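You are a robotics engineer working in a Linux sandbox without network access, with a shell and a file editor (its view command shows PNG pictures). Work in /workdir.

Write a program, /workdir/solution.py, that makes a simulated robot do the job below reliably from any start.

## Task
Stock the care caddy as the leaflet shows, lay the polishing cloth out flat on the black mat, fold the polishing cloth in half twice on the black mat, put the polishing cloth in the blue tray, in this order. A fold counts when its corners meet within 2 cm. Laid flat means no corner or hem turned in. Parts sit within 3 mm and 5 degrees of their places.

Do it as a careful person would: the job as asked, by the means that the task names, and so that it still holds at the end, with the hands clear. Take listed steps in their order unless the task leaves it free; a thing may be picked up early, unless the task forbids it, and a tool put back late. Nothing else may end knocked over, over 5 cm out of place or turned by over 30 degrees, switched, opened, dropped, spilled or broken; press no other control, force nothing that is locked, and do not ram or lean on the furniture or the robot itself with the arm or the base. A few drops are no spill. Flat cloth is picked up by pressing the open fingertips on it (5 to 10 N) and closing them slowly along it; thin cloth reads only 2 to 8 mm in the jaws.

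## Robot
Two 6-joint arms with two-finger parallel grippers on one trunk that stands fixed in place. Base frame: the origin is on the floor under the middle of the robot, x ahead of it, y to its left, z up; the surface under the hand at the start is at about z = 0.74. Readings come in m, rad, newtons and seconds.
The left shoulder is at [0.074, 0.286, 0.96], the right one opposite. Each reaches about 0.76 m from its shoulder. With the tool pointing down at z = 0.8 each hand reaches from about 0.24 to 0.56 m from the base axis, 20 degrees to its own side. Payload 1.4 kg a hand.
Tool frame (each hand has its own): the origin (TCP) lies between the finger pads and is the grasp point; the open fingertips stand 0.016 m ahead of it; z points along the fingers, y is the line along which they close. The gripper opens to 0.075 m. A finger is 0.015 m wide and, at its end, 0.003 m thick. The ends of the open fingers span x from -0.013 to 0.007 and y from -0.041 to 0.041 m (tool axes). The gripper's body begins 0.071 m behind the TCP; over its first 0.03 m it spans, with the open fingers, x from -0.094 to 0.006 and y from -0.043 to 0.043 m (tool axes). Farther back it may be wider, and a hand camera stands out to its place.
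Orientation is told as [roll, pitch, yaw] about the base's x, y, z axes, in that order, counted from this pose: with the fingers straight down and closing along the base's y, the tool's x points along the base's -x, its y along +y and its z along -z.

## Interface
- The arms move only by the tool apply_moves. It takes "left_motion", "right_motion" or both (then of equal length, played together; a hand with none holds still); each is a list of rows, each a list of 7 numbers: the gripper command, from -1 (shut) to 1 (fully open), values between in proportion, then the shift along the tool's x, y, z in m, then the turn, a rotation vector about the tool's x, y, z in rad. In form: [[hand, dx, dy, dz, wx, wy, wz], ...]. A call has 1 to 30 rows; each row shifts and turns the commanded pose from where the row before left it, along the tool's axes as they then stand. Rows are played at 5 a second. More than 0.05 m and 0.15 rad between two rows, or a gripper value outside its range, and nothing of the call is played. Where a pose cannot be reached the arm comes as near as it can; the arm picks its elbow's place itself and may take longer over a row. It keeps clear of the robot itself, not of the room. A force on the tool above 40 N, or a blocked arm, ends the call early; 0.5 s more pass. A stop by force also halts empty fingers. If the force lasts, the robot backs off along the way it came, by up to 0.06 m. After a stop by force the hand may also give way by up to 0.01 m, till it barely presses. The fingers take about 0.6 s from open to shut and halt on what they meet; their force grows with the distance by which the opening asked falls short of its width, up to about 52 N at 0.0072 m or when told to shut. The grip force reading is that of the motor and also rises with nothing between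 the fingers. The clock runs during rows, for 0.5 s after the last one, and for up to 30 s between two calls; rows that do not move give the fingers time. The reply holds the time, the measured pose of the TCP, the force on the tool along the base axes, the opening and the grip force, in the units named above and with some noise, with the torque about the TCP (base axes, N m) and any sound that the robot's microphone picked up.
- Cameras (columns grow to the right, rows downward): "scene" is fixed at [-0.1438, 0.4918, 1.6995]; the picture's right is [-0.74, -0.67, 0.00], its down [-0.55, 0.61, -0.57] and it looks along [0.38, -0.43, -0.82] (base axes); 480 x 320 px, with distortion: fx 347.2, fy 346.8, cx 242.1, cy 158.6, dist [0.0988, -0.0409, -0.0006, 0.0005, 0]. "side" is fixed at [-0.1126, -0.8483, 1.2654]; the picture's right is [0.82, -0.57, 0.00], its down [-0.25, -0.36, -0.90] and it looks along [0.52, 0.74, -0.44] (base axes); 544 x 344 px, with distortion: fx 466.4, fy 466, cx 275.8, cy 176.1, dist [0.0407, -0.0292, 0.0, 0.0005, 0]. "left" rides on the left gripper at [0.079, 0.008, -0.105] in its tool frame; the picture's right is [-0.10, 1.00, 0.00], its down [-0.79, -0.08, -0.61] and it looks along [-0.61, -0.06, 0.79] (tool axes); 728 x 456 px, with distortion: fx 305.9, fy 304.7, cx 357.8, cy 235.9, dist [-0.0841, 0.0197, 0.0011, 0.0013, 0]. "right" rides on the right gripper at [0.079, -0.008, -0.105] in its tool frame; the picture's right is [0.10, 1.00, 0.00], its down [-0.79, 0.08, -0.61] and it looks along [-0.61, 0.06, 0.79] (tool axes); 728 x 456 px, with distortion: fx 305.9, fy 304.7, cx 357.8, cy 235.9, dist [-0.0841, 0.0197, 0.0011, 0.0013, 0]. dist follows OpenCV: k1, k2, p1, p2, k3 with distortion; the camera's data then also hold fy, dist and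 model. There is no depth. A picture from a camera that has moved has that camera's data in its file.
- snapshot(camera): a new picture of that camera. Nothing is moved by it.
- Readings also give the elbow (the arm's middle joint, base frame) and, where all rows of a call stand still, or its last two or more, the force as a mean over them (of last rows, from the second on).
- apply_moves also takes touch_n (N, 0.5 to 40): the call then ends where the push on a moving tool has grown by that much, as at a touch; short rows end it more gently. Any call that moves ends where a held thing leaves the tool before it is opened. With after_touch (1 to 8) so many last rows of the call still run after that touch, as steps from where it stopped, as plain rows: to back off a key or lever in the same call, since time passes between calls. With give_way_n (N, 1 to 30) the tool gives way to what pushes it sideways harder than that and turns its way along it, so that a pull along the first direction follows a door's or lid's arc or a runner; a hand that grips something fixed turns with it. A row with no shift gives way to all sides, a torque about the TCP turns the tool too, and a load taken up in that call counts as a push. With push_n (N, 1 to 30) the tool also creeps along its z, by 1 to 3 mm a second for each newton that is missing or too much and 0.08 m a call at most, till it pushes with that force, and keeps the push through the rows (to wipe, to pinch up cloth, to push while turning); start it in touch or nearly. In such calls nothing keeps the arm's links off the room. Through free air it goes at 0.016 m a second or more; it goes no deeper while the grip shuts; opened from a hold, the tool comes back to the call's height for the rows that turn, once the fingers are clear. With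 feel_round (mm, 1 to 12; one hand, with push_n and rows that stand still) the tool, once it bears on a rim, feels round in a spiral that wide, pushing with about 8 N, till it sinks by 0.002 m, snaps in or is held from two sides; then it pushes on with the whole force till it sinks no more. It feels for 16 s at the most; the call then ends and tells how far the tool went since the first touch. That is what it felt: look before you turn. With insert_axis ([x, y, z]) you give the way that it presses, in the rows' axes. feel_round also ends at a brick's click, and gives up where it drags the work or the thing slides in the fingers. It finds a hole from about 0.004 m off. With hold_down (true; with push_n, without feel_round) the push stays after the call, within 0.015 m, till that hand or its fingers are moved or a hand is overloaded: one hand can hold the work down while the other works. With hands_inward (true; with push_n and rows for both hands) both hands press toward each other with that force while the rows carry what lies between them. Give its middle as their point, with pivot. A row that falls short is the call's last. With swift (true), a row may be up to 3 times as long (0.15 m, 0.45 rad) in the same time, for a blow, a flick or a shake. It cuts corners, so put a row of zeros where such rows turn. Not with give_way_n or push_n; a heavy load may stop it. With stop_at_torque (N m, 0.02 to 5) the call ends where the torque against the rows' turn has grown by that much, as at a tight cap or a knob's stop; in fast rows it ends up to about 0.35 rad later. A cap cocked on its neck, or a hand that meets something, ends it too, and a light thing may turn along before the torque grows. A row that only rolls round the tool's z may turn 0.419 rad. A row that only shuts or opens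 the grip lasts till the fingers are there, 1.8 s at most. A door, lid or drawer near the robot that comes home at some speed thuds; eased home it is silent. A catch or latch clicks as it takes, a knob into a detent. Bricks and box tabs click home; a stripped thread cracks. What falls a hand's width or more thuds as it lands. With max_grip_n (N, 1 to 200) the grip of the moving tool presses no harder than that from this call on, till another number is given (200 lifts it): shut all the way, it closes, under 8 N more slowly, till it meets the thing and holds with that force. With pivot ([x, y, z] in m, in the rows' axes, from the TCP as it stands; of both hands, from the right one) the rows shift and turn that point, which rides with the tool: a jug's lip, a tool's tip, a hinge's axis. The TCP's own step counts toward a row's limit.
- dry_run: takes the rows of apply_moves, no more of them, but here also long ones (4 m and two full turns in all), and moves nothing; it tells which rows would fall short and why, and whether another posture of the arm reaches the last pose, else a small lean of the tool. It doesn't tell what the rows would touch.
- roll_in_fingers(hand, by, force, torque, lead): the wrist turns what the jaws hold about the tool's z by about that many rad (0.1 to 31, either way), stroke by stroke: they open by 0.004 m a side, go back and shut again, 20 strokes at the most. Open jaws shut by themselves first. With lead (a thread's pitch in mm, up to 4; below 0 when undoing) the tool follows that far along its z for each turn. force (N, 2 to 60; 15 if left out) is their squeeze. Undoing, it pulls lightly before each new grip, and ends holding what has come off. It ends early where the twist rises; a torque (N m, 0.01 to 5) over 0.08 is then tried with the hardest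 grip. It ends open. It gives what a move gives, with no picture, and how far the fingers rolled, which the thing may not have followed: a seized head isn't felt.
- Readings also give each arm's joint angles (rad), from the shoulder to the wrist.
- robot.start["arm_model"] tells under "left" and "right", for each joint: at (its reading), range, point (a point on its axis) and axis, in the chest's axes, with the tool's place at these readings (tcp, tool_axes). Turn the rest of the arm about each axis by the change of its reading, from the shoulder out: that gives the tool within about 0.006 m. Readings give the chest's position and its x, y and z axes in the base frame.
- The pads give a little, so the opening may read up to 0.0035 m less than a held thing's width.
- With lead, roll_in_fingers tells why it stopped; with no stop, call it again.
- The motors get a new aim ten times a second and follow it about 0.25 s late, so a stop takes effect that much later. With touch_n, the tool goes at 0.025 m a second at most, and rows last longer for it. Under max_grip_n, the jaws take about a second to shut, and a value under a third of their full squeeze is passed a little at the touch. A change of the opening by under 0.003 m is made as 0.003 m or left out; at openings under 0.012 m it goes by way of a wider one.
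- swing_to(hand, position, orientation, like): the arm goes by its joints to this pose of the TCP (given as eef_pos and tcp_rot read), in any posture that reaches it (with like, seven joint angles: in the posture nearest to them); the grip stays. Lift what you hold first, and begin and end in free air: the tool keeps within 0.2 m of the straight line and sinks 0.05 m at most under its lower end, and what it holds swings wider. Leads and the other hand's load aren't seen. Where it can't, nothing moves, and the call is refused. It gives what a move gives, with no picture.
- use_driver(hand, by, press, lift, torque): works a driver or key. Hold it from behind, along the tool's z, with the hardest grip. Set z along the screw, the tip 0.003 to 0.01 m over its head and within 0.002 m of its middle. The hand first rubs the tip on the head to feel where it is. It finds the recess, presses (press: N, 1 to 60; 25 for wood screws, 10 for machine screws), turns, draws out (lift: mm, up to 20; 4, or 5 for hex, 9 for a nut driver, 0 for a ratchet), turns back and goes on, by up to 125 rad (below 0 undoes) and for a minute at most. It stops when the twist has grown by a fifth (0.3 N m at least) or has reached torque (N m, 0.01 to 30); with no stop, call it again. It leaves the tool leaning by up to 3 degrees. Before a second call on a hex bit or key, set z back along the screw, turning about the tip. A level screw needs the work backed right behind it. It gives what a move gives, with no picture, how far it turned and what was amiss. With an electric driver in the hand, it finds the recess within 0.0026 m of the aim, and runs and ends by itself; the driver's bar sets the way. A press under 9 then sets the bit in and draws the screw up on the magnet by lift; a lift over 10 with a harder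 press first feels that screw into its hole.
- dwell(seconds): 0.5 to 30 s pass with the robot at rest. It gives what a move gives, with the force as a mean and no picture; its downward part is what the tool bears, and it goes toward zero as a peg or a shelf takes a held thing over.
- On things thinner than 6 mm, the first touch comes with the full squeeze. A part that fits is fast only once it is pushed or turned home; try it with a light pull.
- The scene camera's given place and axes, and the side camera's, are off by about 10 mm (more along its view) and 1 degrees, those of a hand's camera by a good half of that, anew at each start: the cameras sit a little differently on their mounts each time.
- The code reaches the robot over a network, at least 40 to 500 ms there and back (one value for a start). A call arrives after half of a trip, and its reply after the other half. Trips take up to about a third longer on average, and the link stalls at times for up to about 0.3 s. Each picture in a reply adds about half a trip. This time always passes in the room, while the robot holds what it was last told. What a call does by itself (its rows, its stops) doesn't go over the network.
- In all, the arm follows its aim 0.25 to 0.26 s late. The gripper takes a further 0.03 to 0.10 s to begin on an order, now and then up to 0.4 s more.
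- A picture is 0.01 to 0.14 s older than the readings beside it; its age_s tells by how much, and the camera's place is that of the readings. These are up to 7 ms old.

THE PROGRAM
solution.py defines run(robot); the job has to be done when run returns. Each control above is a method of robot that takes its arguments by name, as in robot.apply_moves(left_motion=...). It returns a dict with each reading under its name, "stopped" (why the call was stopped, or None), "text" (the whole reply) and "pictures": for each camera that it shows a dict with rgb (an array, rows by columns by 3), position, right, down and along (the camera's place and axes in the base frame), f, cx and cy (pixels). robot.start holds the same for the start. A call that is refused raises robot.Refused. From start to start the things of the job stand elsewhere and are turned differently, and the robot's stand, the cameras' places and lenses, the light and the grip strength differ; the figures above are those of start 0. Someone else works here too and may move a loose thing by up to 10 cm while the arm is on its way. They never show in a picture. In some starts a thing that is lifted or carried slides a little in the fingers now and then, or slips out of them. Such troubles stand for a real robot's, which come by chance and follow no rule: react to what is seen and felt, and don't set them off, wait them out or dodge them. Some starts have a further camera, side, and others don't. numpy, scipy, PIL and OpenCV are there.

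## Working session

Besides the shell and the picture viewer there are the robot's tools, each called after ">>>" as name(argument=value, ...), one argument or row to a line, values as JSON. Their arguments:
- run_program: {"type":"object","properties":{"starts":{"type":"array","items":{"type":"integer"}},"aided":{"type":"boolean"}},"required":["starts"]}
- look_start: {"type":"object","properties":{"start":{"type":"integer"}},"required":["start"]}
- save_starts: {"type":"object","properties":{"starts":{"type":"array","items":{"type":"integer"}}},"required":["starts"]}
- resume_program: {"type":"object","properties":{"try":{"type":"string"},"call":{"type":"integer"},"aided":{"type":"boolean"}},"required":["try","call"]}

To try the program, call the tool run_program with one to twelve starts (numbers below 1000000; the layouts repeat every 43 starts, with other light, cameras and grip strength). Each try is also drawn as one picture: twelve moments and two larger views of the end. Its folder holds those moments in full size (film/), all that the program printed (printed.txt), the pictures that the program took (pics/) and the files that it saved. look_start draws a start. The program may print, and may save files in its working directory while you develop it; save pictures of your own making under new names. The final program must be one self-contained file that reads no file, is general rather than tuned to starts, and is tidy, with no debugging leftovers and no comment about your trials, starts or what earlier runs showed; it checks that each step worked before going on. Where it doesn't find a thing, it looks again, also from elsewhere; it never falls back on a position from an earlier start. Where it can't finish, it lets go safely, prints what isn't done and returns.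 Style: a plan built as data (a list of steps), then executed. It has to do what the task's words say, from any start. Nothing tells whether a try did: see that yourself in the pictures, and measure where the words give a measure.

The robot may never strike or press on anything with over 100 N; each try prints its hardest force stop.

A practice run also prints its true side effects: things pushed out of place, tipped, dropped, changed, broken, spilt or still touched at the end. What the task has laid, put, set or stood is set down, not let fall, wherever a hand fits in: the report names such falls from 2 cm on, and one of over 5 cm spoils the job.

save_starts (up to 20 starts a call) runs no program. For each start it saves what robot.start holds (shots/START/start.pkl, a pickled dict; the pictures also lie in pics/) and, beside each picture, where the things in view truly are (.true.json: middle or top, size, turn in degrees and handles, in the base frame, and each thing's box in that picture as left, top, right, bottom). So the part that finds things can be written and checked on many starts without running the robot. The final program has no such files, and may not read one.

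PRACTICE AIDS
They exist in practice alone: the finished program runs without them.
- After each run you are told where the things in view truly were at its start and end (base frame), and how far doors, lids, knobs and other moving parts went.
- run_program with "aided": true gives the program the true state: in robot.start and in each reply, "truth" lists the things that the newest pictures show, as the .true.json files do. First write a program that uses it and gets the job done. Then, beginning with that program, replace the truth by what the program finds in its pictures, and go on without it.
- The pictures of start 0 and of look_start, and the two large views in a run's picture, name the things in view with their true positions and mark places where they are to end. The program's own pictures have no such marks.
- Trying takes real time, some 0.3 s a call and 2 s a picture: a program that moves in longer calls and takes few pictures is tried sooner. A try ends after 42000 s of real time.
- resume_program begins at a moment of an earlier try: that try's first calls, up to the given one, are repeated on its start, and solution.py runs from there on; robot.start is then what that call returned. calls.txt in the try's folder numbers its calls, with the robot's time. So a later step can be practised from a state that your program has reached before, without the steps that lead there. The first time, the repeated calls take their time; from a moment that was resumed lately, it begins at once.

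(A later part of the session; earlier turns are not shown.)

```bash
cd /workdir && cat src/k_spreading.py
```

```text
class Spreading(ClothHands):
    """Laying the cloth out flat: hanging it up and laying it down till it is open, then seeing to its corners."""

    SIDE_LENGTH, HANG = 0.283, 0.265
    CORNER_HANDS = ("right", "right", "left", "left")

    def __init__(self, cell):
        super().__init__(cell)
        self.luck = np.random.default_rng(0)
        self.spent, self.tried, self.areas, self.passed = [], [], [], set()

    def best_place(self):
        """Where on the mat the middle of the open cloth is easiest to reach."""
        return np.clip([0.42, 0.0, MAT_Z], self.middle - [0.028, 0.02, 0], self.middle + [0.028, 0.02, 0])

    def doubtful(self, quad):
        """The corners that may be turned in."""
        return [i for i in np.argsort(-quad.blunt) if quad.missing[i] > 0.018 or i not in self.passed and max(quad.blunt[i], 0.6 * quad.missing[i]) > 0.0055]

    def is_flat(self):
        quad = self.quad
        return (self.seen.area > 0.078 and self.on_mat() and not self.doubtful(quad) and quad.sides.min() > 0.274 and quad.dent < 0.009
                and abs(quad.yaw) < 0.25 and apart(quad.middle, self.best_place()) < 0.05)

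    def grasp(self, tip):
        return Grasp(self.on_ground(tip.point + self.DEPTH * tip.inward), tip.inward, tip.point)

    def aim(self, side, tip):
        """How far a close picture shows a tip of the cloth from where it was seen."""
        cloth = self.close_up(side, tip)
        if np.min(np.linalg.norm((cloth.outline - tip)[:, :2], axis=1), initial=1) > 0.022:
            raise Hindered("the cloth is not where it was seen")
        return min([(near.point - tip) * [1, 1, 0] for near in cloth.tips() if apart(near.point, tip) < 0.025], key=np.linalg.norm, default=0.0)

    def take(self, team):
        """Pinches with each hand, and once more with one that missed."""
        self.hover({track.side: track.poses[0] for track in team}, self.WIDTH)
        for deeper in (0.0, 0.008):
            held = self.pinch({track.side: shifted(track.poses[0], self.aim(track.side, track.grasp.tip) + deeper * track.grasp.inward)
                               for track in team})
            team = [track for track in team if track.side not in held]
            if not team:
                return
            self.cell.move({track.side: self.cell.above(track.side, track.poses[0], 0.065) for track in team},
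                           {track.side: grip_for(self.WIDTH) for track in team}, rest=2)
        raise Hindered("the cloth did not come up in the fingers")

    def stretch(self):
        """Draws the hands apart till the cloth is taut between them; returns their distance."""
        def spread():
            return apart(self.cell.tips("left"), self.cell.tips("right"))

        asked = spread()
        while asked < 0.44 and all(self.holds(side) for side in SIDES):
            stopped = self.cell.shift({side: [0, hand.sign * 0.012, 0] for side, hand in self.hands.items()}, speed=0.1)
            asked += 0.024
            pull = (self.hands["right"].force[1] - self.hands["left"].force[1]) / 2
            if stopped or (asked - spread() > 0.015 and pull > 2.3) or asked - spread() > 0.035:
                return spread() - 0.006 - 0.002 * max(pull - 2, 0)
        return spread()

    @staticmethod
    def descent(start, end, hang):
        """Points from which a hanging cloth lands with its tail at start, and is drawn out and dragged on to end."""
        along, length = unit((end - start) * [1, 1, 0]), apart(start, end)
        profile = [(0.0, 1.08), (0.04, 0.92), (0.2, 0.76), (0.55, 0.5), (0.88, 0.25), (1.04, 0.13)]
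        points = [at_height(start + min(run * hang, length - 0.03) * along, MAT_Z + rise * hang) for run, rise in profile]
        return points + [at_height(end - 0.008 * along, MAT_Z + 0.018), end]

    def laying(self, side, width, way):
        """One hand's stations as both lay down a cloth held this wide, away from the robot (way 1) or toward it."""
        end = self.best_place() + [0.125 * way, self.hands[side].sign * width / 2, 0.001]
        start = np.array([max(self.middle[0] - 0.26, 0.215) if way > 0 else self.middle[0] + 0.2, *end[1:]])
        return [(point, 1.0) for point in self.descent(start, end, self.HANG)]

    def hanging_teams(self, pair, width):
        """Teams that take the cloth by a left and a right place, turn it square and lay it down as it trails."""
        edge, low = pair[0].point - pair[1].point, (pair[0].point + pair[1].point) / 2
        swing = wrap(math.pi / 2 - heading(edge))
        options = [self.options(side, grasp.point, heading(grasp.inward))[:9] for side, grasp in zip(SIDES, pair)]
        trailing = np.cross(unit(edge), self.seen.middle - low)[2]
        teams = []
        for way in (1, -1) if abs(swing) < 2.1 else ():
            tracks = {}
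            for side, grasp, choices in zip(SIDES, pair, options):
                sign, laying = self.hands[side].sign, self.laying(side, width, way)
                top = np.array([min(laying[0][0][0], 0.55), self.best_place()[1], 1.07])
                stations = [(at_height(low + share * (top - low), low[2] + share ** 0.6 * (top[2] - low[2]))
                             + sign * (0.5 - 0.04 * share) * rot(share * swing * UP) @ edge, share) for share in (0.15, 0.4, 0.7, 1.0)]
                askew = wrap(heading(grasp.inward) - heading(-sign * edge))
                tracks[side] = [self.track(side, grasp, option, stations + laying, swing + np.clip(askew, -1, 1) - askew) for option in choices]
            teams += [(cost + 0.3 * abs(swing) + np.clip(-60 * way * trailing, 0, 3), team) for cost, team in self.teams(tracks)]
        return teams

    def hang(self, first, second, width):
        """Takes the cloth up taut between both hands, and lays it down on the mat."""
        cell = self.cell
        team = self.pick([team for pair in ((first, second), (second, first)) for team in self.hanging_teams(pair, width) if team[0] < 3.5])
        yield
        self.take(team)
        self.carry({track.side: track.poses[1:5] for track in team}, 0.2)
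        width, way = self.stretch(), np.sign(team[0].poses[-1][0, 3] - self.middle[0])
        poses = {track.side: self.along(track.side, self.laying(track.side, width, way), heading(track.poses[0][:3, 1]) - math.pi / 2 + track.turn, 0, 0)
                 for track in team}
        if None in poses.values() or not cell.can(poses, 0.0):
            poses = {track.side: track.poses[5:] for track in team}
        self.carry(poses, 0.15)
        self.spent = [cell.tips(side) for side in SIDES]
        self.let_go({track.side: track.inward() for track in team})

    def drape(self, grasp, hang=0.37):
        """Hangs the cloth from one place and draws it out across the mat."""
        teams = []
        for side in SIDES:
            options, tracks = self.options(side, grasp.point, heading(grasp.inward))[:4], []
            for direction in np.radians([-90, -115, -70, 90, 115, 70]):
                along, turn = level(direction), wrap(direction + math.pi - heading(grasp.inward))
                end = self.middle + 0.004 * UP + 0.4 * hang * along + [np.clip(0.41 - self.middle[0], -0.05, 0.05), 0, 0]
                descent = self.descent(end - 1.2 * hang * along, end, hang)
                tail = np.array([at_height(point, MAT_Z + 0.01) for point in descent[:3]])
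                snags = sum(thing.distance(tail).min() < 0.03 for thing in self.cell.room.things.values())
                stations = [(at_height(grasp.point + share * (descent[0] - grasp.point), grasp.point[2] + share ** 0.5 * hang), share)
                            for share in (0.1, 0.35, 0.65)] + [(point, 1.0) for point in descent]
                tracks += [self.track(side, grasp, (cost + (1.1 - part) * abs(turn) + snags + abs(along[0]) / 2, yaw, lean), stations, part * turn)
                           for cost, yaw, lean in options for part in (1.0, 0.5)]
            teams += self.teams({side: tracks})
        track, = self.pick(teams)
        yield
        self.take([track])
        self.carry({track.side: track.poses[1:]}, 0.2)
        self.spent = []
        self.let_go({track.side: track.inward()})

    def beside(self, tip):
        """A grasp some way along the longer straight edge that runs from a tip, or None if it has no such edge."""
        run, way = max((self.seen.straight_run(tip.index, way), way) for way in (-1, 1))
        index = tip.index + way * min(run - 12, 110)
        inward = np.cross(UP, unit(self.seen.at(index + 10) - self.seen.at(index - 10)))
        return Grasp(self.on_ground(self.seen.at(index) + 0.016 * inward), unit(inward + tip.inward), tip.point) if run > 70 else None

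    def liftings(self):
        """Ways to take the cloth up and lay it down again, as (promise, action, its grasps)."""
        cloth = self.seen
        tips = cloth.tips()
        stuck = len(self.areas) > 3 and max(self.areas[-3:]) < min(max(self.areas[:-3]) + 0.003, 0.06)
        rim = [Tip(cloth.at(i), np.cross(UP, unit(cloth.at(i + 15) - cloth.at(i - 15))), i, 0.03) for i in range(0, len(cloth.outline), 90)]
        heaped = self.cell.ground(cloth.middle) < MAT_Z
        found = [((0.6 if stuck else 0.1) * tip.chance * (0.1 if heaped and tip.inward[0] < -0.1 else 1), self.drape, [self.grasp(tip)])
                 for tip in tips + rim]
        for first, second in () if heaped else itertools.combinations(tips, 2):
            length = apart(first.point, second.point)
            if 0.15 < length <= 0.31:
                found.append((cloth.hem_chance(first, second), self.hang, [self.grasp(first), self.grasp(second), 0.24]))
            for end, corner in ((first, second), (second, first)) if length > 0.29 and cloth.area < 0.06 else ():
                if self.beside(corner):
                    found.append((0.4 * corner.chance, self.hang, [self.grasp(end), self.beside(corner), 0.3]))
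        return found

    def freshness(self, grasps):
        """Less than 1 for places at which the cloth was last held, or could not be taken."""
        used = [sum(apart(grasp.point, point) < 0.05 for point in self.spent) for grasp in grasps if isinstance(grasp, Grasp)]
        return 0.8 ** sum(used) * 0.3 ** min(used)

    def pull_corners(self, ends):
        """Presses each hand on a corner and draws it out; ends tells where each lies, its way inward and where it belongs."""
        def team_for(tips, inset=0.018):
            return self.pick(self.teams({side: self.strokes(side, at_height(tips[side] + inset * inward, MAT_Z), at_height(goal + inset * inward, MAT_Z))
                                         for side, (_, inward, goal) in ends.items()}), 0.0)

        self.hover({track.side: track.poses[0] for track in team_for({side: end[0] for side, end in ends.items()})}, 0.05, 0.08)
        self.slide(team_for({side: self.tip_in(self.close_up(side, tip), tip, -inward) for side, (tip, inward, _) in ends.items()}))

    def tauten(self, quad):
        """Draws out both diagonals, and with that moves the cloth toward its best place."""
        off = self.best_place() - quad.middle
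        middle, yaw = quad.middle + off * min(1.0, 0.04 / np.linalg.norm(off)), quad.yaw - np.clip(quad.yaw, -0.2, 0.2)
        outwards = level(yaw + np.radians([-135, -45, 45, 135]))
        goals, tips = middle + (self.SIDE_LENGTH / math.sqrt(2) + 0.014) * outwards, quad.corners
        for diagonal in sorted([(0, 2), (1, 3)], key=lambda pair: apart(*quad.corners[list(pair)])):
            self.pull_corners({self.CORNER_HANDS[i]: (tips[i], -outwards[i], goals[i]) for i in diagonal})
            tips = middle + (quad.corners - quad.middle) @ rot((quad.yaw - yaw) * UP)

    def inspect(self, side, corner, inward):
        """A corner's tip and how blunt it is, as seen from over the cloth, from where one that only stands up looks whole."""
        spot = corner + 0.075 * inward
        poses = [with_tips_at(spot, tool_axes(yaw, lean)) for _, yaw, lean in self.options(side, spot, heading(inward) + math.pi / 2) if level(yaw) @ inward < 0.3]
        track, = self.pick(self.teams({side: [Track(side, Grasp(spot, inward), 0.0, [pose]) for pose in poses]}), OPEN_WIDTH)
        self.hover({side: track.poses[0]}, OPEN_WIDTH, 0.075)
        cloth = self.close_up(side, corner)
        tip = self.tip_in(cloth, corner + 0.01 * inward, -inward, 0.05)
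        edge = cloth.outline[np.linalg.norm(cloth.outline - tip, axis=1) < 0.05]
        say('   blunt', round(1000 * cloth.bluntness(tip, inward), 1))
        return at_height(edge[(edge - tip) @ inward < 0.005].mean(axis=0), MAT_Z), cloth.bluntness(tip, inward)

    def skim(self, side, start, end, inward, rise):
        """Feels for the cloth at start, and passes the shut fingertips to end this high above it."""
        cell, hand = self.cell, self.hands[side]
        track, = self.pick(self.teams({side: self.strokes(side, start, end, heading(inward) + math.pi / 2)}), 0.0)
        self.hover({side: track.poses[0]}, 0.0, 0.035)
        self.touch({side: track.poses[0]}, 3.0)
        height = hand.pose[2, 3] + rise
        cell.shift({side: (rise + 0.003) * UP})
        for share in [0.0] + [1 / 7] * 7:
            cell.shift({side: share * (end - start) + 0.8 * (height - hand.pose[2, 3]) * UP}, speed=0.08)
        self.lift_off([side])

    def turn_out(self, quad, i):
        """Looks closely at a corner, and brushes it open if it is turned over."""
        side, corner, inward = self.CORNER_HANDS[i], at_height(quad.corners[i], MAT_Z), quad.inwards[i]
        for rise in (0.003, 0.0015, None):
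            tip, blunt = self.inspect(side, corner, inward)
            if blunt < 0.0065 and quad.missing[i] < 0.018 or blunt < 0.005:
                return self.passed.add(i)
            if rise:
                self.skim(side, tip + (max(blunt, quad.missing[i]) + 0.022) * inward, tip - (quad.missing[i] + 0.022) * inward, inward, rise)

    def scrape(self, quad, side):
        """Draws one side of the cloth out over the mat's edge and back, which strips out whatever is tucked under it."""
        ends = [i for i in range(4) if self.CORNER_HANDS[i] == side]
        out, hem = np.array([0.0, self.hands[side].sign, 0.0]), quad.corners[ends].mean(axis=0)
        tucked = np.clip(max(1.5 * quad.missing[ends].max(), self.SIDE_LENGTH - quad.sides[1::2].min()), 0.025, 0.06)
        run = MAT_HALF[1] - np.min((quad.corners[ends] - self.middle) @ out) + tucked + 0.012
        self.drag([side], hem - max(tucked + 0.025, run + (hem - self.middle) @ out - MAT_HALF[1] + 0.012) * out, run * out)
        self.drag([other_side(side)], 2 * quad.middle - hem + (run + 0.03) * out, -(run + (quad.middle - self.middle) @ out) * out)

    def remedies(self, quad):
        """What may be done for a nearly flat cloth without lifting it, best first."""
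        if self.seen.area < 0.062 or quad.fill < 0.86 or quad.missing.max() > 0.04 or abs(quad.yaw) > 0.4:
            return []
        turned = self.doubtful(quad)
        sides = sorted(SIDES, key=lambda side: -sum(quad.blunt[i] for i in range(4) if self.CORNER_HANDS[i] == side))
        narrow = quad.sides[1::2].min() < 0.268 and quad.size[0] > 0.265 or quad.dent > 0.009 and quad.sides.min() > 0.268
        hems = [(self.scrape, side) for side in sides if narrow]
        if self.seen.area < 0.072 or quad.sides.min() < 0.24:
            return hems
        corners = [(self.turn_out, i) for i in turned] + [(self.scrape, self.CORNER_HANDS[i]) for i in turned]
        first = corners + [(self.tauten,)] if quad.sides.min() > 0.265 else [(self.tauten,)] + corners
        return first + hems + first

    def dress(self):
        """Does the next of these that has not been tried since the cloth was laid; false if none is left."""
        remedies = self.remedies(self.quad)
        for place, remedy in enumerate(remedies):
            if self.tried.count(remedy) < remedies[:place + 1].count(remedy):
                self.tried.append(remedy)
                say('  act', remedy[0].__name__, remedy[1:])
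                remedy[0](self.quad, *remedy[1:])
                return True
        return False

    def lift(self):
        """Takes the cloth up and lays it down again, in the most promising way that the hands can go."""
        self.areas.append(self.seen.area)
        chosen = sorted(((promise * self.freshness(grasps) * self.luck.uniform(0.8, 1.2), action, grasps)
                         for promise, action, grasps in self.liftings()), key=lambda choice: -choice[0])
        for promise, action, grasps in chosen[:14]:
            moves = action(*grasps)
            try:
                next(moves)
            except Hindered:
                say('  no plan', action.__name__, round(promise, 2)); continue
            say('  act', action.__name__, round(promise, 2), [label(g) for g in grasps])
            self.spent += [grasp.point for grasp in grasps[:2]]
            self.tried, self.passed = [], set()
            return next(moves, None)
        raise Trouble("the polishing cloth lies where the hands cannot take it")

    def spread(self):
        if not self.dress():
            self.lift()
```

```bash
cd /workdir && cat src/j_stocking.py && cat dev/ls.sh dev/seq.py dev/ov.py dev/vv.py dev/cs.sh
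```

```text
class Carry:
    """A way to move a part: the hand's poses at both ends and between, the part's width there and the opening for it."""

    def __init__(self, cost, grip, end, width, opening):
        self.cost, self.grip, self.end, self.width, self.opening = cost, grip, end, width, opening
        self.stations = None


class Stocking:
    """Finding the parts and standing each in its hole, with the right hand."""

    SIDE = "right"
    STANCES = [(0.17, 0.24, 0.0), (0.13, 0.24, -0.7), (0.13, 0.24, 0.7), (0.03, 0.22, 0.0), (0.24, 0.3, -0.3)]
    DIP = 0.003  # how far a slanted part's near edge lies below the middle of its foot
    # The way of a part's foot into its hole, as (outward, upward, slant) from the middle of the rim.
    ENTRY = (0.006, 0.009, 1)
    DIVE = [(0.004, 0.0, 1), (-0.003, -0.005, 1), (-0.001, -0.009, 0), (0.0, -HOLE_DEPTH - 0.003, 0)]
    TRIES = [(0, 0), (0, 0), (0.002, 0.0015), (0.002, -0.0015), (-0.003, 0)]  # outward and sideways of where the hole is seen

    def __init__(self, cell):
        self.cell, self.hand, self.things = cell, cell.hands[self.SIDE], cell.room.things
        self.loose, self.poses = list(PARTS), {}
        self.spent = {part: [] for part in PARTS}
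        self.way = self.held = None

    def note(self, part, pose):
        self.poses[part] = pose
        self.things[part.name] = part.post(pose)

    def forget(self, part):
        self.poses.pop(part, None)
        self.things.pop(part.name, None)

    def note_caddy(self, caddy):
        self.cell.caddy = caddy
        self.things["caddy"] = Block(*caddy.box())
        for part in set(PARTS) - set(self.loose):
            self.note(part, self.seat_of(part))

    def seat_of(self, part):
        return standing(self.cell.caddy.hole(part.name) - HOLE_DEPTH * UP)

    def stands(self, part):
        pose = self.poses[part]
        return pose[2, 2] > 0.99 and pose[2, 3] < MAT_Z + 0.003 and self.things["caddy"].distance(pose[:3, 3]) > 0.005

    def masked(self, view):
        """Pixels that the parts cover."""
        return np.any([view.hidden] + [view.covered_by(part.post(pose).corners(), 3) for part, pose in self.poses.items()], axis=0)

    def spot(self, view):
        """Notes where the picture shows loose parts standing on the table, and returns those."""
        found = []
        for part in self.loose:
            for foot in part.candidates(view, self.cell.mat.place + [-0.02, -0.28, 0], (0.28, 0.42), 18):
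                pose = standing(at_height(foot, self.cell.ground(foot)))
                if self.things["caddy"].distance(foot + 0.01 * UP) > 0.005 and part.oddness(view, pose[None])[0] < 11:
                    seen, share = part.match(view, pose, (4, 3), [0.01, 0.01, 0.003] + [0.001] * 3)
                    found.append((min(share, 0.75) - part.oddness(view, seen[None])[0] / 14, part, at_height(seen[:3, 3], pose[2, 3])))
        taken = {}
        for score, part, foot in sorted(found, key=lambda f: -f[0]):
            if score > 0.25 and part not in taken and all(apart(foot, at) > 0.028 for at in taken.values()):
                taken[part] = foot
                self.note(part, standing(foot))
        return set(taken)

    def spot_tumbled(self, part, views, centre, half, least):
        """Notes how the pictures show a part lying; true if they do."""
        found = []
        for view in views:
            own = view.hidden
            view.hidden = np.any([own] + [view.covered_by(thing.corners()) for name, thing in self.things.items()
                                          if name == "leaflet" or name in HOLES and name != part.name], axis=0)
            found.append(part.tumbled(view, centre, half))
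            view.hidden = own
        score, pose = max(found, key=lambda f: f[0])
        say('  tumbled', part.name, [round(f[0], 2) for f in found], pose is not None and (apply(pose, part.height / 2 * UP), pose[:3, 2]), TR(part.name))
        if score > least:
            self.note(part, frame(rot(math.acos(pose[2, 2]) * unit(np.cross(UP, pose[:3, 2]))) @ rot(heading(pose[:3, 2]) * UP), pose[:3, 3]))
        return score > least

    def search(self, part):
        """Looks for the loose parts, from one place after another till it has seen them all; true if it saw this one."""
        cell, seen, views = self.cell, set(), []
        for stance in self.STANCES:
            view = cell.look_at(self.SIDE, cell.caddy.place, *stance)
            if not seen:
                score, caddy = locate(view, Caddy, cell.caddy.place, 0.13, 30, self.masked(view))
                if score > 0.3 and apart(caddy.place, cell.caddy.place) > 0.012:
                    cell.caddy = caddy
                if not self.poses:
                    cell.learn([view], [cell.mat, cell.caddy])
                self.note_caddy(cell.caddy)
            seen |= self.spot(view)
            views.append(view)
            if len(seen) == len(self.loose):
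                return True
        for beside in (0.2, -0.2, None):
            seen |= {other for other in self.loose
                     if other not in seen and self.spot_tumbled(other, views, cell.caddy.place - [0.06, 0, 0], 0.36, 0.52)}
            if part in seen or beside is None:
                return part in seen
            views = [cell.look_at(self.SIDE, cell.caddy.place + [0, beside, 0], back, 0.22, 3 * beside) for back in (0.15, 0.0)]
            seen |= self.spot(views[0]) | self.spot(views[1])

    @staticmethod
    def holding(part, pose, yaw, lean):
        """The hand's pose when it holds the part at this pose."""
        return pose @ frame(tool_axes(yaw, lean), part.grip_height * UP)

    def slant(self, part, outward):
        """The turn that leans a part's top toward the robot."""
        return math.asin(self.DIP / part.radius) * np.cross(outward, UP)

    def tightness(self, part, poses, lean, width, skip=()):
        """Yaws at which the hand can come down on a part that stands at these poses, with a cost for each."""
        foot = poses[0][:3, 3]
        radial = self.cell.radial(self.SIDE, foot)
        yaws = radial + np.radians(np.arange(-105, 106, 15))
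        grips = np.array([raised(self.holding(part, pose, yaws, lean), rise) for pose in poses for rise in (0.0, 0.025, 0.06)])
        room = self.cell.room_at(self.SIDE, grips, width, (part.name, *skip)).min(axis=0)
        eyes = (grips[2] @ self.cell.arms[self.SIDE].mount())[:, :3, 3]
        blind = eyes[:, 0] + (foot[0] - part.radius - eyes[:, 0]) * (eyes[:, 2] - TRUNK_Z) / (eyes[:, 2] - foot[2]) < TRUNK_X + 0.008
        return [(120 * max(0.016 - r, 0) + 0.15 * abs(yaw - radial) + 2 * b, yaw) for r, yaw, b in zip(room, yaws, blind) if r > 0.001]

    def ways_to_hole(self, part):
        """All ways to carry a standing part into its hole."""
        pose, seat, opening = self.poses[part], self.seat_of(part), min(OPEN_WIDTH, part.grip_width + 0.024)
        entry = seat @ frame(rot(self.slant(part, level(self.cell.radial(self.SIDE, seat[:3, 3])))), HOLE_DEPTH * UP)
        ways = []
        for lean in np.radians([0, 8, 16, 24, 32]):
            placings = [(cost, yaw, self.holding(part, seat, yaw, lean))
                        for cost, yaw in self.tightness(part, [seat, entry], lean, part.free_width, ["caddy"])]
            for picking, first in self.tightness(part, [pose], lean, opening):
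                grip = self.holding(part, pose, first, lean)
                ways += [Carry(picking + 1.5 * placing + abs(lean - 0.15) + 0.1 * abs(last - first), grip, end, part.grip_width, opening)
                         for placing, last, end in placings]
        return ways

    def tumbled_grips(self, part):
        """The likeliest grips on a tumbled part, across it or end to end, as (cost, pose in its axes, width, opening)."""
        cell, side, pose = self.cell, self.SIDE, self.poses[part]
        yaws, leans, backs = map(np.ravel, np.meshgrid(np.radians(np.arange(0, 360, 30)), np.radians(np.arange(-180, 180, 6)), (0.002, 0.008)))
        hands = frame(tool_axes(yaws, leans), np.zeros(3)) @ standing(-np.outer(backs, UP))
        kinds = [(0.5 * np.abs(leans), standing((part.grip_height - 0.004) * UP), part.grip_width),
                 (2 + 99 * np.abs(np.sin(yaws)), frame(rot([math.pi / 2, 0, 0]), part.height / 2 * UP), part.height)]
        kinds += [(2 + 0.5 * np.abs(leans), standing((low + high) / 2 * UP), 2 * radius)
                  for low, high, radius in part.walls if 2 * radius < part.grip_width - 0.01]
        found = []
        for cost, centre, width in kinds:
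            for spare in [spare for spare in (0.021, 0.008) if width + spare <= OPEN_WIDTH + 1e-6]:
                poses = pose @ centre @ hands
                middles, radii = cell.balls(side, poses, width + spare)
                room = np.min([cell.room_at(side, raised(poses, rise), width + spare, [part.name]) for rise in (0.0, 0.025, 0.06)], axis=0)
                free = (np.min(middles[..., 2] - radii, axis=1) > cell.ground(pose[:3, 3]) + 0.001) & (poses[:, 2, 2] < -0.6)
                costs = cost + 100 * np.maximum(0.014 - room, 0) + 20 * backs + 2 * np.abs(poses[:, 2, 1]) - 90 * spare
                found += [(costs[i], centre @ hands[i], width, width + spare) for i in np.flatnonzero(free & (room > -0.002) & (costs < 9))]
        return sorted(found, key=lambda f: f[0])[:40]

    def ways_to_mat(self, part):
        """Ways to stand a part on the mat, or else to lay it there the way it is best taken."""
        cell, side, pose, ways = self.cell, self.SIDE, self.poses[part], []
        for picking, grip, width, opening in self.tumbled_grips(part):
            for spot in cell.mat.place + [[0.04, -0.11, 0], [-0.04, -0.11, 0], [-0.11, -0.11, 0]]:
                inward = cell.radial(side, spot) + math.pi
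                turns = [(4 * abs(tilt), rot(yaw * UP) @ rot(tilt * grip[:3, 1])) for yaw in np.radians(np.arange(0, 360, 15))
                         for tilt in (0.0, 0.1, -0.1, 0.2, -0.2) if abs(grip[2, 1]) < 0.5]
                turns += [(4 + 0.2 * abs(aside) + 20 * abs(spot[0] - 0.39), rot((inward + aside - heading(pose[:3, 2])) * UP) @ pose[:3, :3])
                          for aside in (0.0, 0.8, -0.8, 1.6, -1.6)]
                axes = np.array([turn for _, turn in turns])
                lowest = (part.corners() @ axes[:, 2].T).min(axis=0)
                ends = frame(axes, at_height(spot, MAT_Z - 0.002) - np.outer(lowest, UP)) @ grip
                room = np.min([cell.room_at(side, raised(ends, rise), opening, [part.name]) for rise in (0.0, 0.06)], axis=0)
                ways += [Carry(picking + cost + 60 * max(0.014 - r, 0) + 0.2 * gap(pose @ grip, end)[1] + 5 * max(0.3 - spot[0], 0),
                               pose @ grip, end, width, opening) for (cost, _), r, end in zip(turns, room, ends) if r > 0.003]
        return ways

    def route(self, part, way):
        """Poses that carry the part from above its grip to above its end, as low as the way is clear; or None."""
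        points = apply(inverse(way.grip) @ self.poses[part], part.corners())
        aside = np.cross(UP, unit((way.end - way.grip)[:3, 3] * [1, 1, 0]))
        for height, detour in sorted(((h, d) for h in (0.782, 0.812, 0.835, 0.865) for d in (0, 0.05, -0.05, 0.1, -0.1)),
                                     key=lambda choice: choice[0] + 0.2 * abs(choice[1])):
            stations = [raised(pose, max(0.0, height - apply(pose, points)[:, 2].min()))
                        for pose in (way.grip, shifted(blend(way.grip, way.end, 0.5), detour * aside), way.end)]
            fine = np.vstack([blend(a, b, np.linspace(0, 1, 10)) for a, b in zip(stations, stations[1:])])
            room = self.cell.room_at(self.SIDE, fine, way.width, [part.name])
            clear = self.cell.room.distance(apply(fine, points), [part.name]).min(axis=1)
            if all(space.min() > max(0.0, min(0.012, space[0] - 0.001, space[-1] - 0.001)) for space in (room, clear)):
                return stations
        return None

    def choose(self, part, ways, spent):
        """The cheapest of these ways that the robot can go, or None; grips like those already spent cost more."""
        refused = []
        for way in sorted(ways, key=lambda way: way.cost + sum(gap(way.grip, pose)[1] < 0.2 for pose in spent))[:300]:
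            way.stations = not any(np.array_equal(way.grip, pose) for pose in refused) and self.route(part, way)
            if way.stations and not self.cell.can({self.SIDE: [raised(way.grip, 0.06), shifted(way.grip, [-0.004, 0, -0.002])]}, way.opening):
                refused.append(way.grip)
            elif way.stations and self.cell.can({self.SIDE: way.stations + [way.end]}, way.width):
                return way
        return None

    def plan(self, part, spent):
        """A way into the hole; or to the mat, for a better grip, where there is none or it keeps failing."""
        kinds = [self.ways_to_hole, self.ways_to_mat] if self.stands(part) else [self.ways_to_mat]
        for slack, kind in itertools.product((0.0, 0.012, 0.025), kinds[::-1] if len(spent) % 3 == 2 else kinds):
            self.cell.room.slack = slack
            way = self.choose(part, kind(part), spent)
            self.cell.room.slack = 0.0
            if way:
                return way
        raise Trouble(f"there is no clear way to carry the {part.name}")

    def holds(self):
        return abs(self.hand.width - self.way.width + 0.001) < 0.007 and self.hand.grip < -0.9

    def grip(self):
        """Comes down on a part from just above and takes hold of it."""
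        cell, side = self.cell, self.SIDE
        cell.move({side: raised(self.way.grip, 0.035)}, speed=0.1)
        cell.rig.trim([side], 0.002)
        if cell.move({side: self.way.grip}, speed=0.08, rest=1):
            return False
        cell.rig.trim([side])
        cell.set_grips({side: grip_for(self.way.width + 0.004)}, 2)
        cell.set_grips({side: -1.0}, 2)
        return self.holds()

    def fetch(self, part, spent):
        """Plans a way for the part and takes hold of it; false if it is no longer where it was."""
        cell, side = self.cell, self.SIDE
        for _ in range(4):
            known, stood = dict(self.poses), self.stands(part)
            way = self.way = self.plan(part, spent)
            try:
                cell.travel({side: raised(way.grip, 0.06)}, {side: way.opening}, rest=1)
            except Hindered:
                break
            view = cell.look(side)
            if part not in self.spot(view) and not self.spot_tumbled(part, [view], way.grip[:3, 3], 0.06, 0.5 if stood else 0.35):
                break
            gripped = apply(inverse(known[part]), way.grip[:3, 3]) * UP
            moves = {other: apply(pose, gripped) - apply(known.get(other, np.eye(4)), gripped) for other, pose in self.poses.items()}
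            if np.linalg.norm(list(moves.values()), axis=1).max() < 0.015 and known[part][:3, 2] @ self.poses[part][:3, 2] > 0.97:
                way.grip, way.stations[0] = shifted(way.grip, moves[part]), shifted(way.stations[0], moves[part])
                if not self.grip():
                    self.let_go(way.opening)
                    break
                self.held = inverse(cell.pose(side)) @ self.poses[part]
                self.held[1, 3] -= apply(self.held, gripped)[1]
                self.forget(part)
                return True
        spent.append(way.grip)
        return False

    def see_held(self, part, view):
        """Puts right how the part lies in the hand."""
        eye, found = view.mount[:3, 3], []
        for starts in (guesses((0, 0.008, 0.001), (2, 0.006, 0.002)), guesses((0, 0.006, 0.0015), (2, 0.004, 0.002), (4, 0.35, 0.05)),
                       guesses((0, 0.018, 0.002), (2, 0.018, 0.002), (4, 0.2, 0.1))):
            seen = match_outline(view, part, lambda six: inverse(view.mount) @ nudge(six) @ self.held, (5, 3, 2),
                                 [0.01, 0.003, 0.01, 0.05, 0.3, 0.001], starts=starts)
            found += [(seen[2], shifted(nudge(seen[0]) @ self.held, part.BLUR * eye))] if seen else []
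            if seen and seen[2] > 0.62:
                break
        share, held = max(found, key=lambda f: f[0], default=(0.0, None))
        say('  held', round(share, 2), len(found), held is not None and np.degrees(held[:2, 2]))
        if share > 0.4:
            self.held = held

    def see_caddy(self, view, hidden):
        """How the hand truly stands to the caddy, as a shift in its own axes; None if the caddy is not there."""
        caddy = self.cell.caddy
        seen = sight(view, caddy, caddy.place, (6, 4, 3), [0.008] * 3 + [0.01] * 3, hidden, guesses((0, 0.016, 0.002), (1, 0.016, 0.002)))
        return nudge(seen[0]) if seen and seen[2] > 0.6 else None

    def measure(self, part):
        """That shift, from a new picture of the held part over the caddy; None if either is gone."""
        view = self.cell.look(self.SIDE)
        self.see_held(part, view)
        fix = self.see_caddy(view, self.masked(view) | view.covered_by(apply(view.tool @ self.held, part.corners()), 4))
        return fix if self.holds() else None

    def outward(self):
        """The level direction in which the arm's three pitch joints move the hand."""
        return level(self.hand.arm.solve(self.cell.pose(self.SIDE))[0] * self.hand.arm.axes[0, 2])

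    def foot_off(self, part, fix):
        """How far the held part's foot is outward of, beside and above the middle of its hole's rim."""
        off, outward = (self.cell.pose(self.SIDE) @ fix @ self.held)[:3, 3] - self.cell.caddy.hole(part.name), self.outward()
        return np.array([off @ outward, off @ np.cross(UP, outward), off[2]])

    def setting(self, foot, turn=(0, 0, 0), fix=np.eye(4)):
        """The hand's pose in which the held part has its foot at this point, and stands upright but for that turn."""
        axes = (self.cell.pose(self.SIDE) @ fix @ self.held)[:3, :3]
        upright = rot(math.acos(min(axes[2, 2], 1)) * unit(np.cross(axes[:, 2], UP))) @ axes
        return frame(rot(turn) @ upright, foot) @ inverse(self.held) @ inverse(fix)

    def entering(self, part, fix, out, up, slant):
        foot = self.cell.caddy.hole(part.name) + out * self.outward() + up * UP
        return self.setting(foot, slant * self.slant(part, self.outward()), fix)

    def line_up(self, part, fix):
        """Swings the arm about its first joint till the part is neither left nor right of its hole."""
        lever = apart(self.cell.caddy.hole(part.name), self.hand.arm.base) * self.hand.arm.axes[0, 2]
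        for _ in range(5):
            aside = self.foot_off(part, fix)[1]
            say('    aside', self.foot_off(part, fix) * 1000)
            if abs(aside) < 0.0006:
                return
            self.cell.bend(self.SIDE, [[-0.8 * aside / lever, 0, 0, 0, 0, 0]])

    def dive(self, part, fix):
        """Slides the part in aslant, near edge first, and stands it up on its way down, unless the rim stops it."""
        arm = self.hand.arm
        for station in self.DIVE:
            for _ in range(2):
                reading = self.cell.arms[self.SIDE].reading_for(self.entering(part, fix, *station))
                self.cell.bend(self.SIDE, [(arm.solve(reading) - arm.solve(self.hand.pose)) * [0, 1, 1, 1, 0, 0]], speed=0.03)
                say('    at', station, self.foot_off(part, fix) * 1000, self.hand.force)
                short = self.foot_off(part, fix)[2] - max(station[1], -HOLE_DEPTH)
                if short < 0.003 or self.hand.force[2] > 5:
                    break
            if short > 0.0055 or not self.holds():
                return

    def seat(self, part):
        """Lowers the held part into its hole; true once a picture shows it on the hole's floor."""
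        cell, side, first = self.cell, self.SIDE, self.held
        fix = self.measure(part)
        for out, aside in self.TRIES:
            if fix is None or first[:3, 2] @ self.held[:3, 2] < math.cos(0.3):
                return False
            cell.move({side: self.entering(part, fix, *self.ENTRY)}, speed=0.05, rest=1)
            fix = self.measure(part)
            if fix is None:
                return False
            fix = shifted(fix, -cell.pose(side)[:3, :3].T @ (out * self.outward() + aside * np.cross(UP, self.outward())))
            self.line_up(part, fix)
            self.dive(part, fix)
            tag('seated'); fix = self.measure(part); tag('seat')
            say('  down', fix is not None and self.foot_off(part, fix) * 1000)
            if fix is not None and self.foot_off(part, fix)[2] < 0.005 - HOLE_DEPTH:
                if self.foot_off(part, fix)[2] > 0.002 - HOLE_DEPTH:
                    cell.shift({side: -0.004 * UP}, speed=0.03)
                return True
            cell.shift({side: 0.015 * UP}, speed=0.05)
        return False

    def let_go(self, width):
        cell, side = self.cell, self.SIDE
        if self.hand.force[2] > 4:
            cell.shift({side: min(self.hand.force[2] - 2, 10) / 1500 * UP})
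        cell.set_grips({side: max(self.hand.grip, grip_for(width))}, 3)
        pose = cell.pose(side)
        cell.move({side: shifted(pose, -0.06 * unit(pose[:3, 2] - UP))}, speed=0.1, persist=True)

    def put_back(self):
        """Carries the held part back to where it stood."""
        cell, side, spot = self.cell, self.SIDE, self.way.grip[:3, 3]
        cell.move({side: [raised(cell.pose(side), 0.02)] + self.way.stations[::-1]}, speed=0.1, persist=True)
        if self.holds():
            cell.move({side: self.setting(at_height(spot, cell.ground(spot) - 0.003))}, speed=0.06, rest=1)

    def set_down(self, part):
        """Lowers the held part on to the mat."""
        cell, side, end = self.cell, self.SIDE, self.way.end
        self.see_held(part, cell.look(side))
        lowest = apply(end @ self.held, part.corners())[:, 2].min()
        cell.move({side: raised(end, MAT_Z - 0.003 - lowest)}, speed=0.05, rest=1)

    def seated(self, part, view):
        """Whether the picture shows the part upright in its hole."""
        seat = self.seat_of(part)
        fix = self.see_caddy(view, self.masked(view) | view.covered_by(part.post(seat).corners(), 3))
        if fix is not None:
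            view.pose = view.tool @ fix @ view.mount
        pose, share = part.match(view, seat, (4, 3), [0.003, 0.003, 0.004, 0.03, 0.03, 0.001],
                                 starts=guesses((0, 0.003, 0.0015), (1, 0.003, 0.0015)))
        off, odd = apply(pose, part.height * UP) - apply(seat, part.height * UP), part.oddness(view, pose[None])[0]
        say('  seated?', off * 1000, np.degrees(pose[:2, 2]), round(share, 2), 'odd', round(odd, 1))
        return share - odd / 25 > 0.25 and np.linalg.norm(off) < 0.006 and pose[2, 2] > math.cos(0.09)

    def attempt(self, part):
        """Finds the part, takes it and carries it one way; true if it is then seen in its hole."""
        cell, side, spent = self.cell, self.SIDE, self.spent[part]
        tag('search')
        if not self.search(part):
            raise Trouble(f"the {part.name} was not found")
        tag('fetch'); got = self.fetch(part, spent); way = self.way
        say('  fetch', part.name, got, str([np.round([*tips_of(p), math.degrees(heading(-p[:3, 0])), -math.degrees(math.asin(p[2, 0]))], 3).tolist() for p in (way.grip, way.end)]).replace(' ', ''), self.hand.width)
        if not got:
            return False
        tag('seat')
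        carried = not cell.move({side: way.stations}, speed=0.1) and self.holds()
        if cell.ground(way.end[:3, 3]) == MAT_Z:
            if carried:
                self.set_down(part)
            self.let_go(way.opening); say('RIGHTED', carried)
            return False
        done = carried and self.seat(part)
        if not done and self.holds():
            spent += [way.grip, way.grip]; say('PUT BACK')
            self.put_back()
        self.let_go(part.free_width if done else way.opening)
        tag('check' if done else 'lost')
        ok = self.seated(part, cell.look(side)) or done and self.seated(part, cell.look_at(side, cell.caddy.place, 0.08, 0.15)); t = TR(part.name); say('  RESULT', part.name, done, ok, ((np.array(t['centre']) - TR('care caddy')['centre'])[:2] - HOLES[part.name][:2]) * 1000, t['foot_top_z'], t['tilt'])
        return ok

    def stock(self, part):
        self.cell.travel({"left": self.cell.home("left")})
        if self.attempt(part):
            self.loose.remove(part)
            self.note(part, self.seat_of(part))

    def has_stocked(self, part):
        return part not in self.loose

    def put_down(self):
        if self.way and self.holds():
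            self.put_back()
            self.let_go(self.way.opening)
#!/bin/bash
# dev/ls.sh RUN [starts...]
r=$1; shift; cd /workdir/runs
for d in $( [ $# -gt 0 ] && for s in "$@"; do echo ${r}_start$s; done || ls -d ${r}_start*); do echo "== $d"; grep -v "${X:-no plan\|note\|mat \[}" $d/log.txt | sed 's/np.float64//g; s/np.int64//g; s/ r[0-9]*\]/]/; s/STATE //; s/ t[0-9.]*\]/]/' | cut -c1-${N:-210}; done
"""seq.py RUN starts : overview after each action"""
from lib import *
run=sys.argv[1]; ims=[];labs=[]; N=int(os.environ.get('N',8)); A=int(os.environ.get('A',0))
for s in sys.argv[2:]:
    vs=sorted(views(f'runs/{run}_start{s}','over'),key=lambda v:int(v.name.split('_')[0])); row=[]
    for t,g in itertools.groupby(vs,key=lambda v:v.tag):
        g=list(g); c=g[-1].truth['polishing cloth']
        if t=='over S' and not os.environ.get('HEAP'): continue
        mid=c['centre'] if apart(c['centre'],g[0].mat)>0.15 else g[0].mat
        im=drawtop(g[:2] if mid is g[0].mat else g[::-1],mid,float(os.environ.get('H',0.24)),tips=not os.environ.get('NT'))
        row.append((im,f'{s}:{g[0].name[:3]} {t[5:]} {c["lies_open"]}'))
    row=row[A:A+N]; row+=[(np.zeros_like(im),'')]*(N-len(row))
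    ims+=[r[0] for r in row]; labs+=[r[1] for r in row]
show(ims,int(os.environ.get('C',N)),int(os.environ.get('W',250)),labs)
"""ov.py run_start:TAG ... : top views of chosen overviews"""
from lib import *
ims=[];labs=[]
for a in sys.argv[1:]:
    r,*tags=a.split(':'); vs=sorted(views(f'runs/{r}','over'),key=lambda v:int(v.name.split('_')[0]))
    for t in tags:
        g=[v for v in vs if v.tag=='over '+t]
        if not g: continue
        c=g[-1].truth['polishing cloth']; H=float(os.environ.get('H',0.19))
        ims.append(drawtop(g,c['centre'],H,tips=False)); labs.append(f"{r[9:]} {t} {c['lies_open']} z{[round(1000*p[2]-744) for p in c['own_corners']]}".replace(', ',','))
show(ims,int(os.environ.get('C',5)),int(os.environ.get('W',340)),labs)
"""vv.py run_start:call[:to] ... : full views, upright"""
from lib import *
ims=[];labs=[]
for a in sys.argv[1:]:
    r,*n=a.split(':'); lo=int(n[0]); hi=int(n[-1])
    for f in sorted(glob.glob(f'runs/{r}/views/*.pkl'),key=lambda f:int(os.path.basename(f).split('_')[0])):
        if lo<=int(os.path.basename(f).split('_')[0])<=hi:
            v=load_view(f)
            if not str(v.tag).startswith(os.environ.get('T','')): continue
            im=marked(v) if v.truth.get('polishing cloth') else v.rgb[...,::-1].copy()
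            if os.environ.get('HID'): im[v.hidden]//=2
            ims.append(im[::-1,::-1].copy()); labs.append(f"{r[4:]} {v.name} {v.tag}")
show(ims,int(os.environ.get('C',3)),int(os.environ.get('W',560)),labs)
#!/bin/bash
for d in /workdir/runs/$1_start*; do echo "== ${d##*_} $(tail -1 $d/log.txt | cut -d']' -f1) downs=$(grep -c ' down ' $d/log.txt)"; grep -E "RESULT|note|TROUBLE|NOT FOUND|PUT BACK|Error|File|LYING|RIGHT" $d/log.txt | grep -vE "RESULT.*True True \[[ -]*[012]\. +-?[012]\.\] \[0.752, [0-9.]*\] [012]$" | grep -v dry_run | cut -c1-${N:-200} | head -${H:-12}; done; date
```

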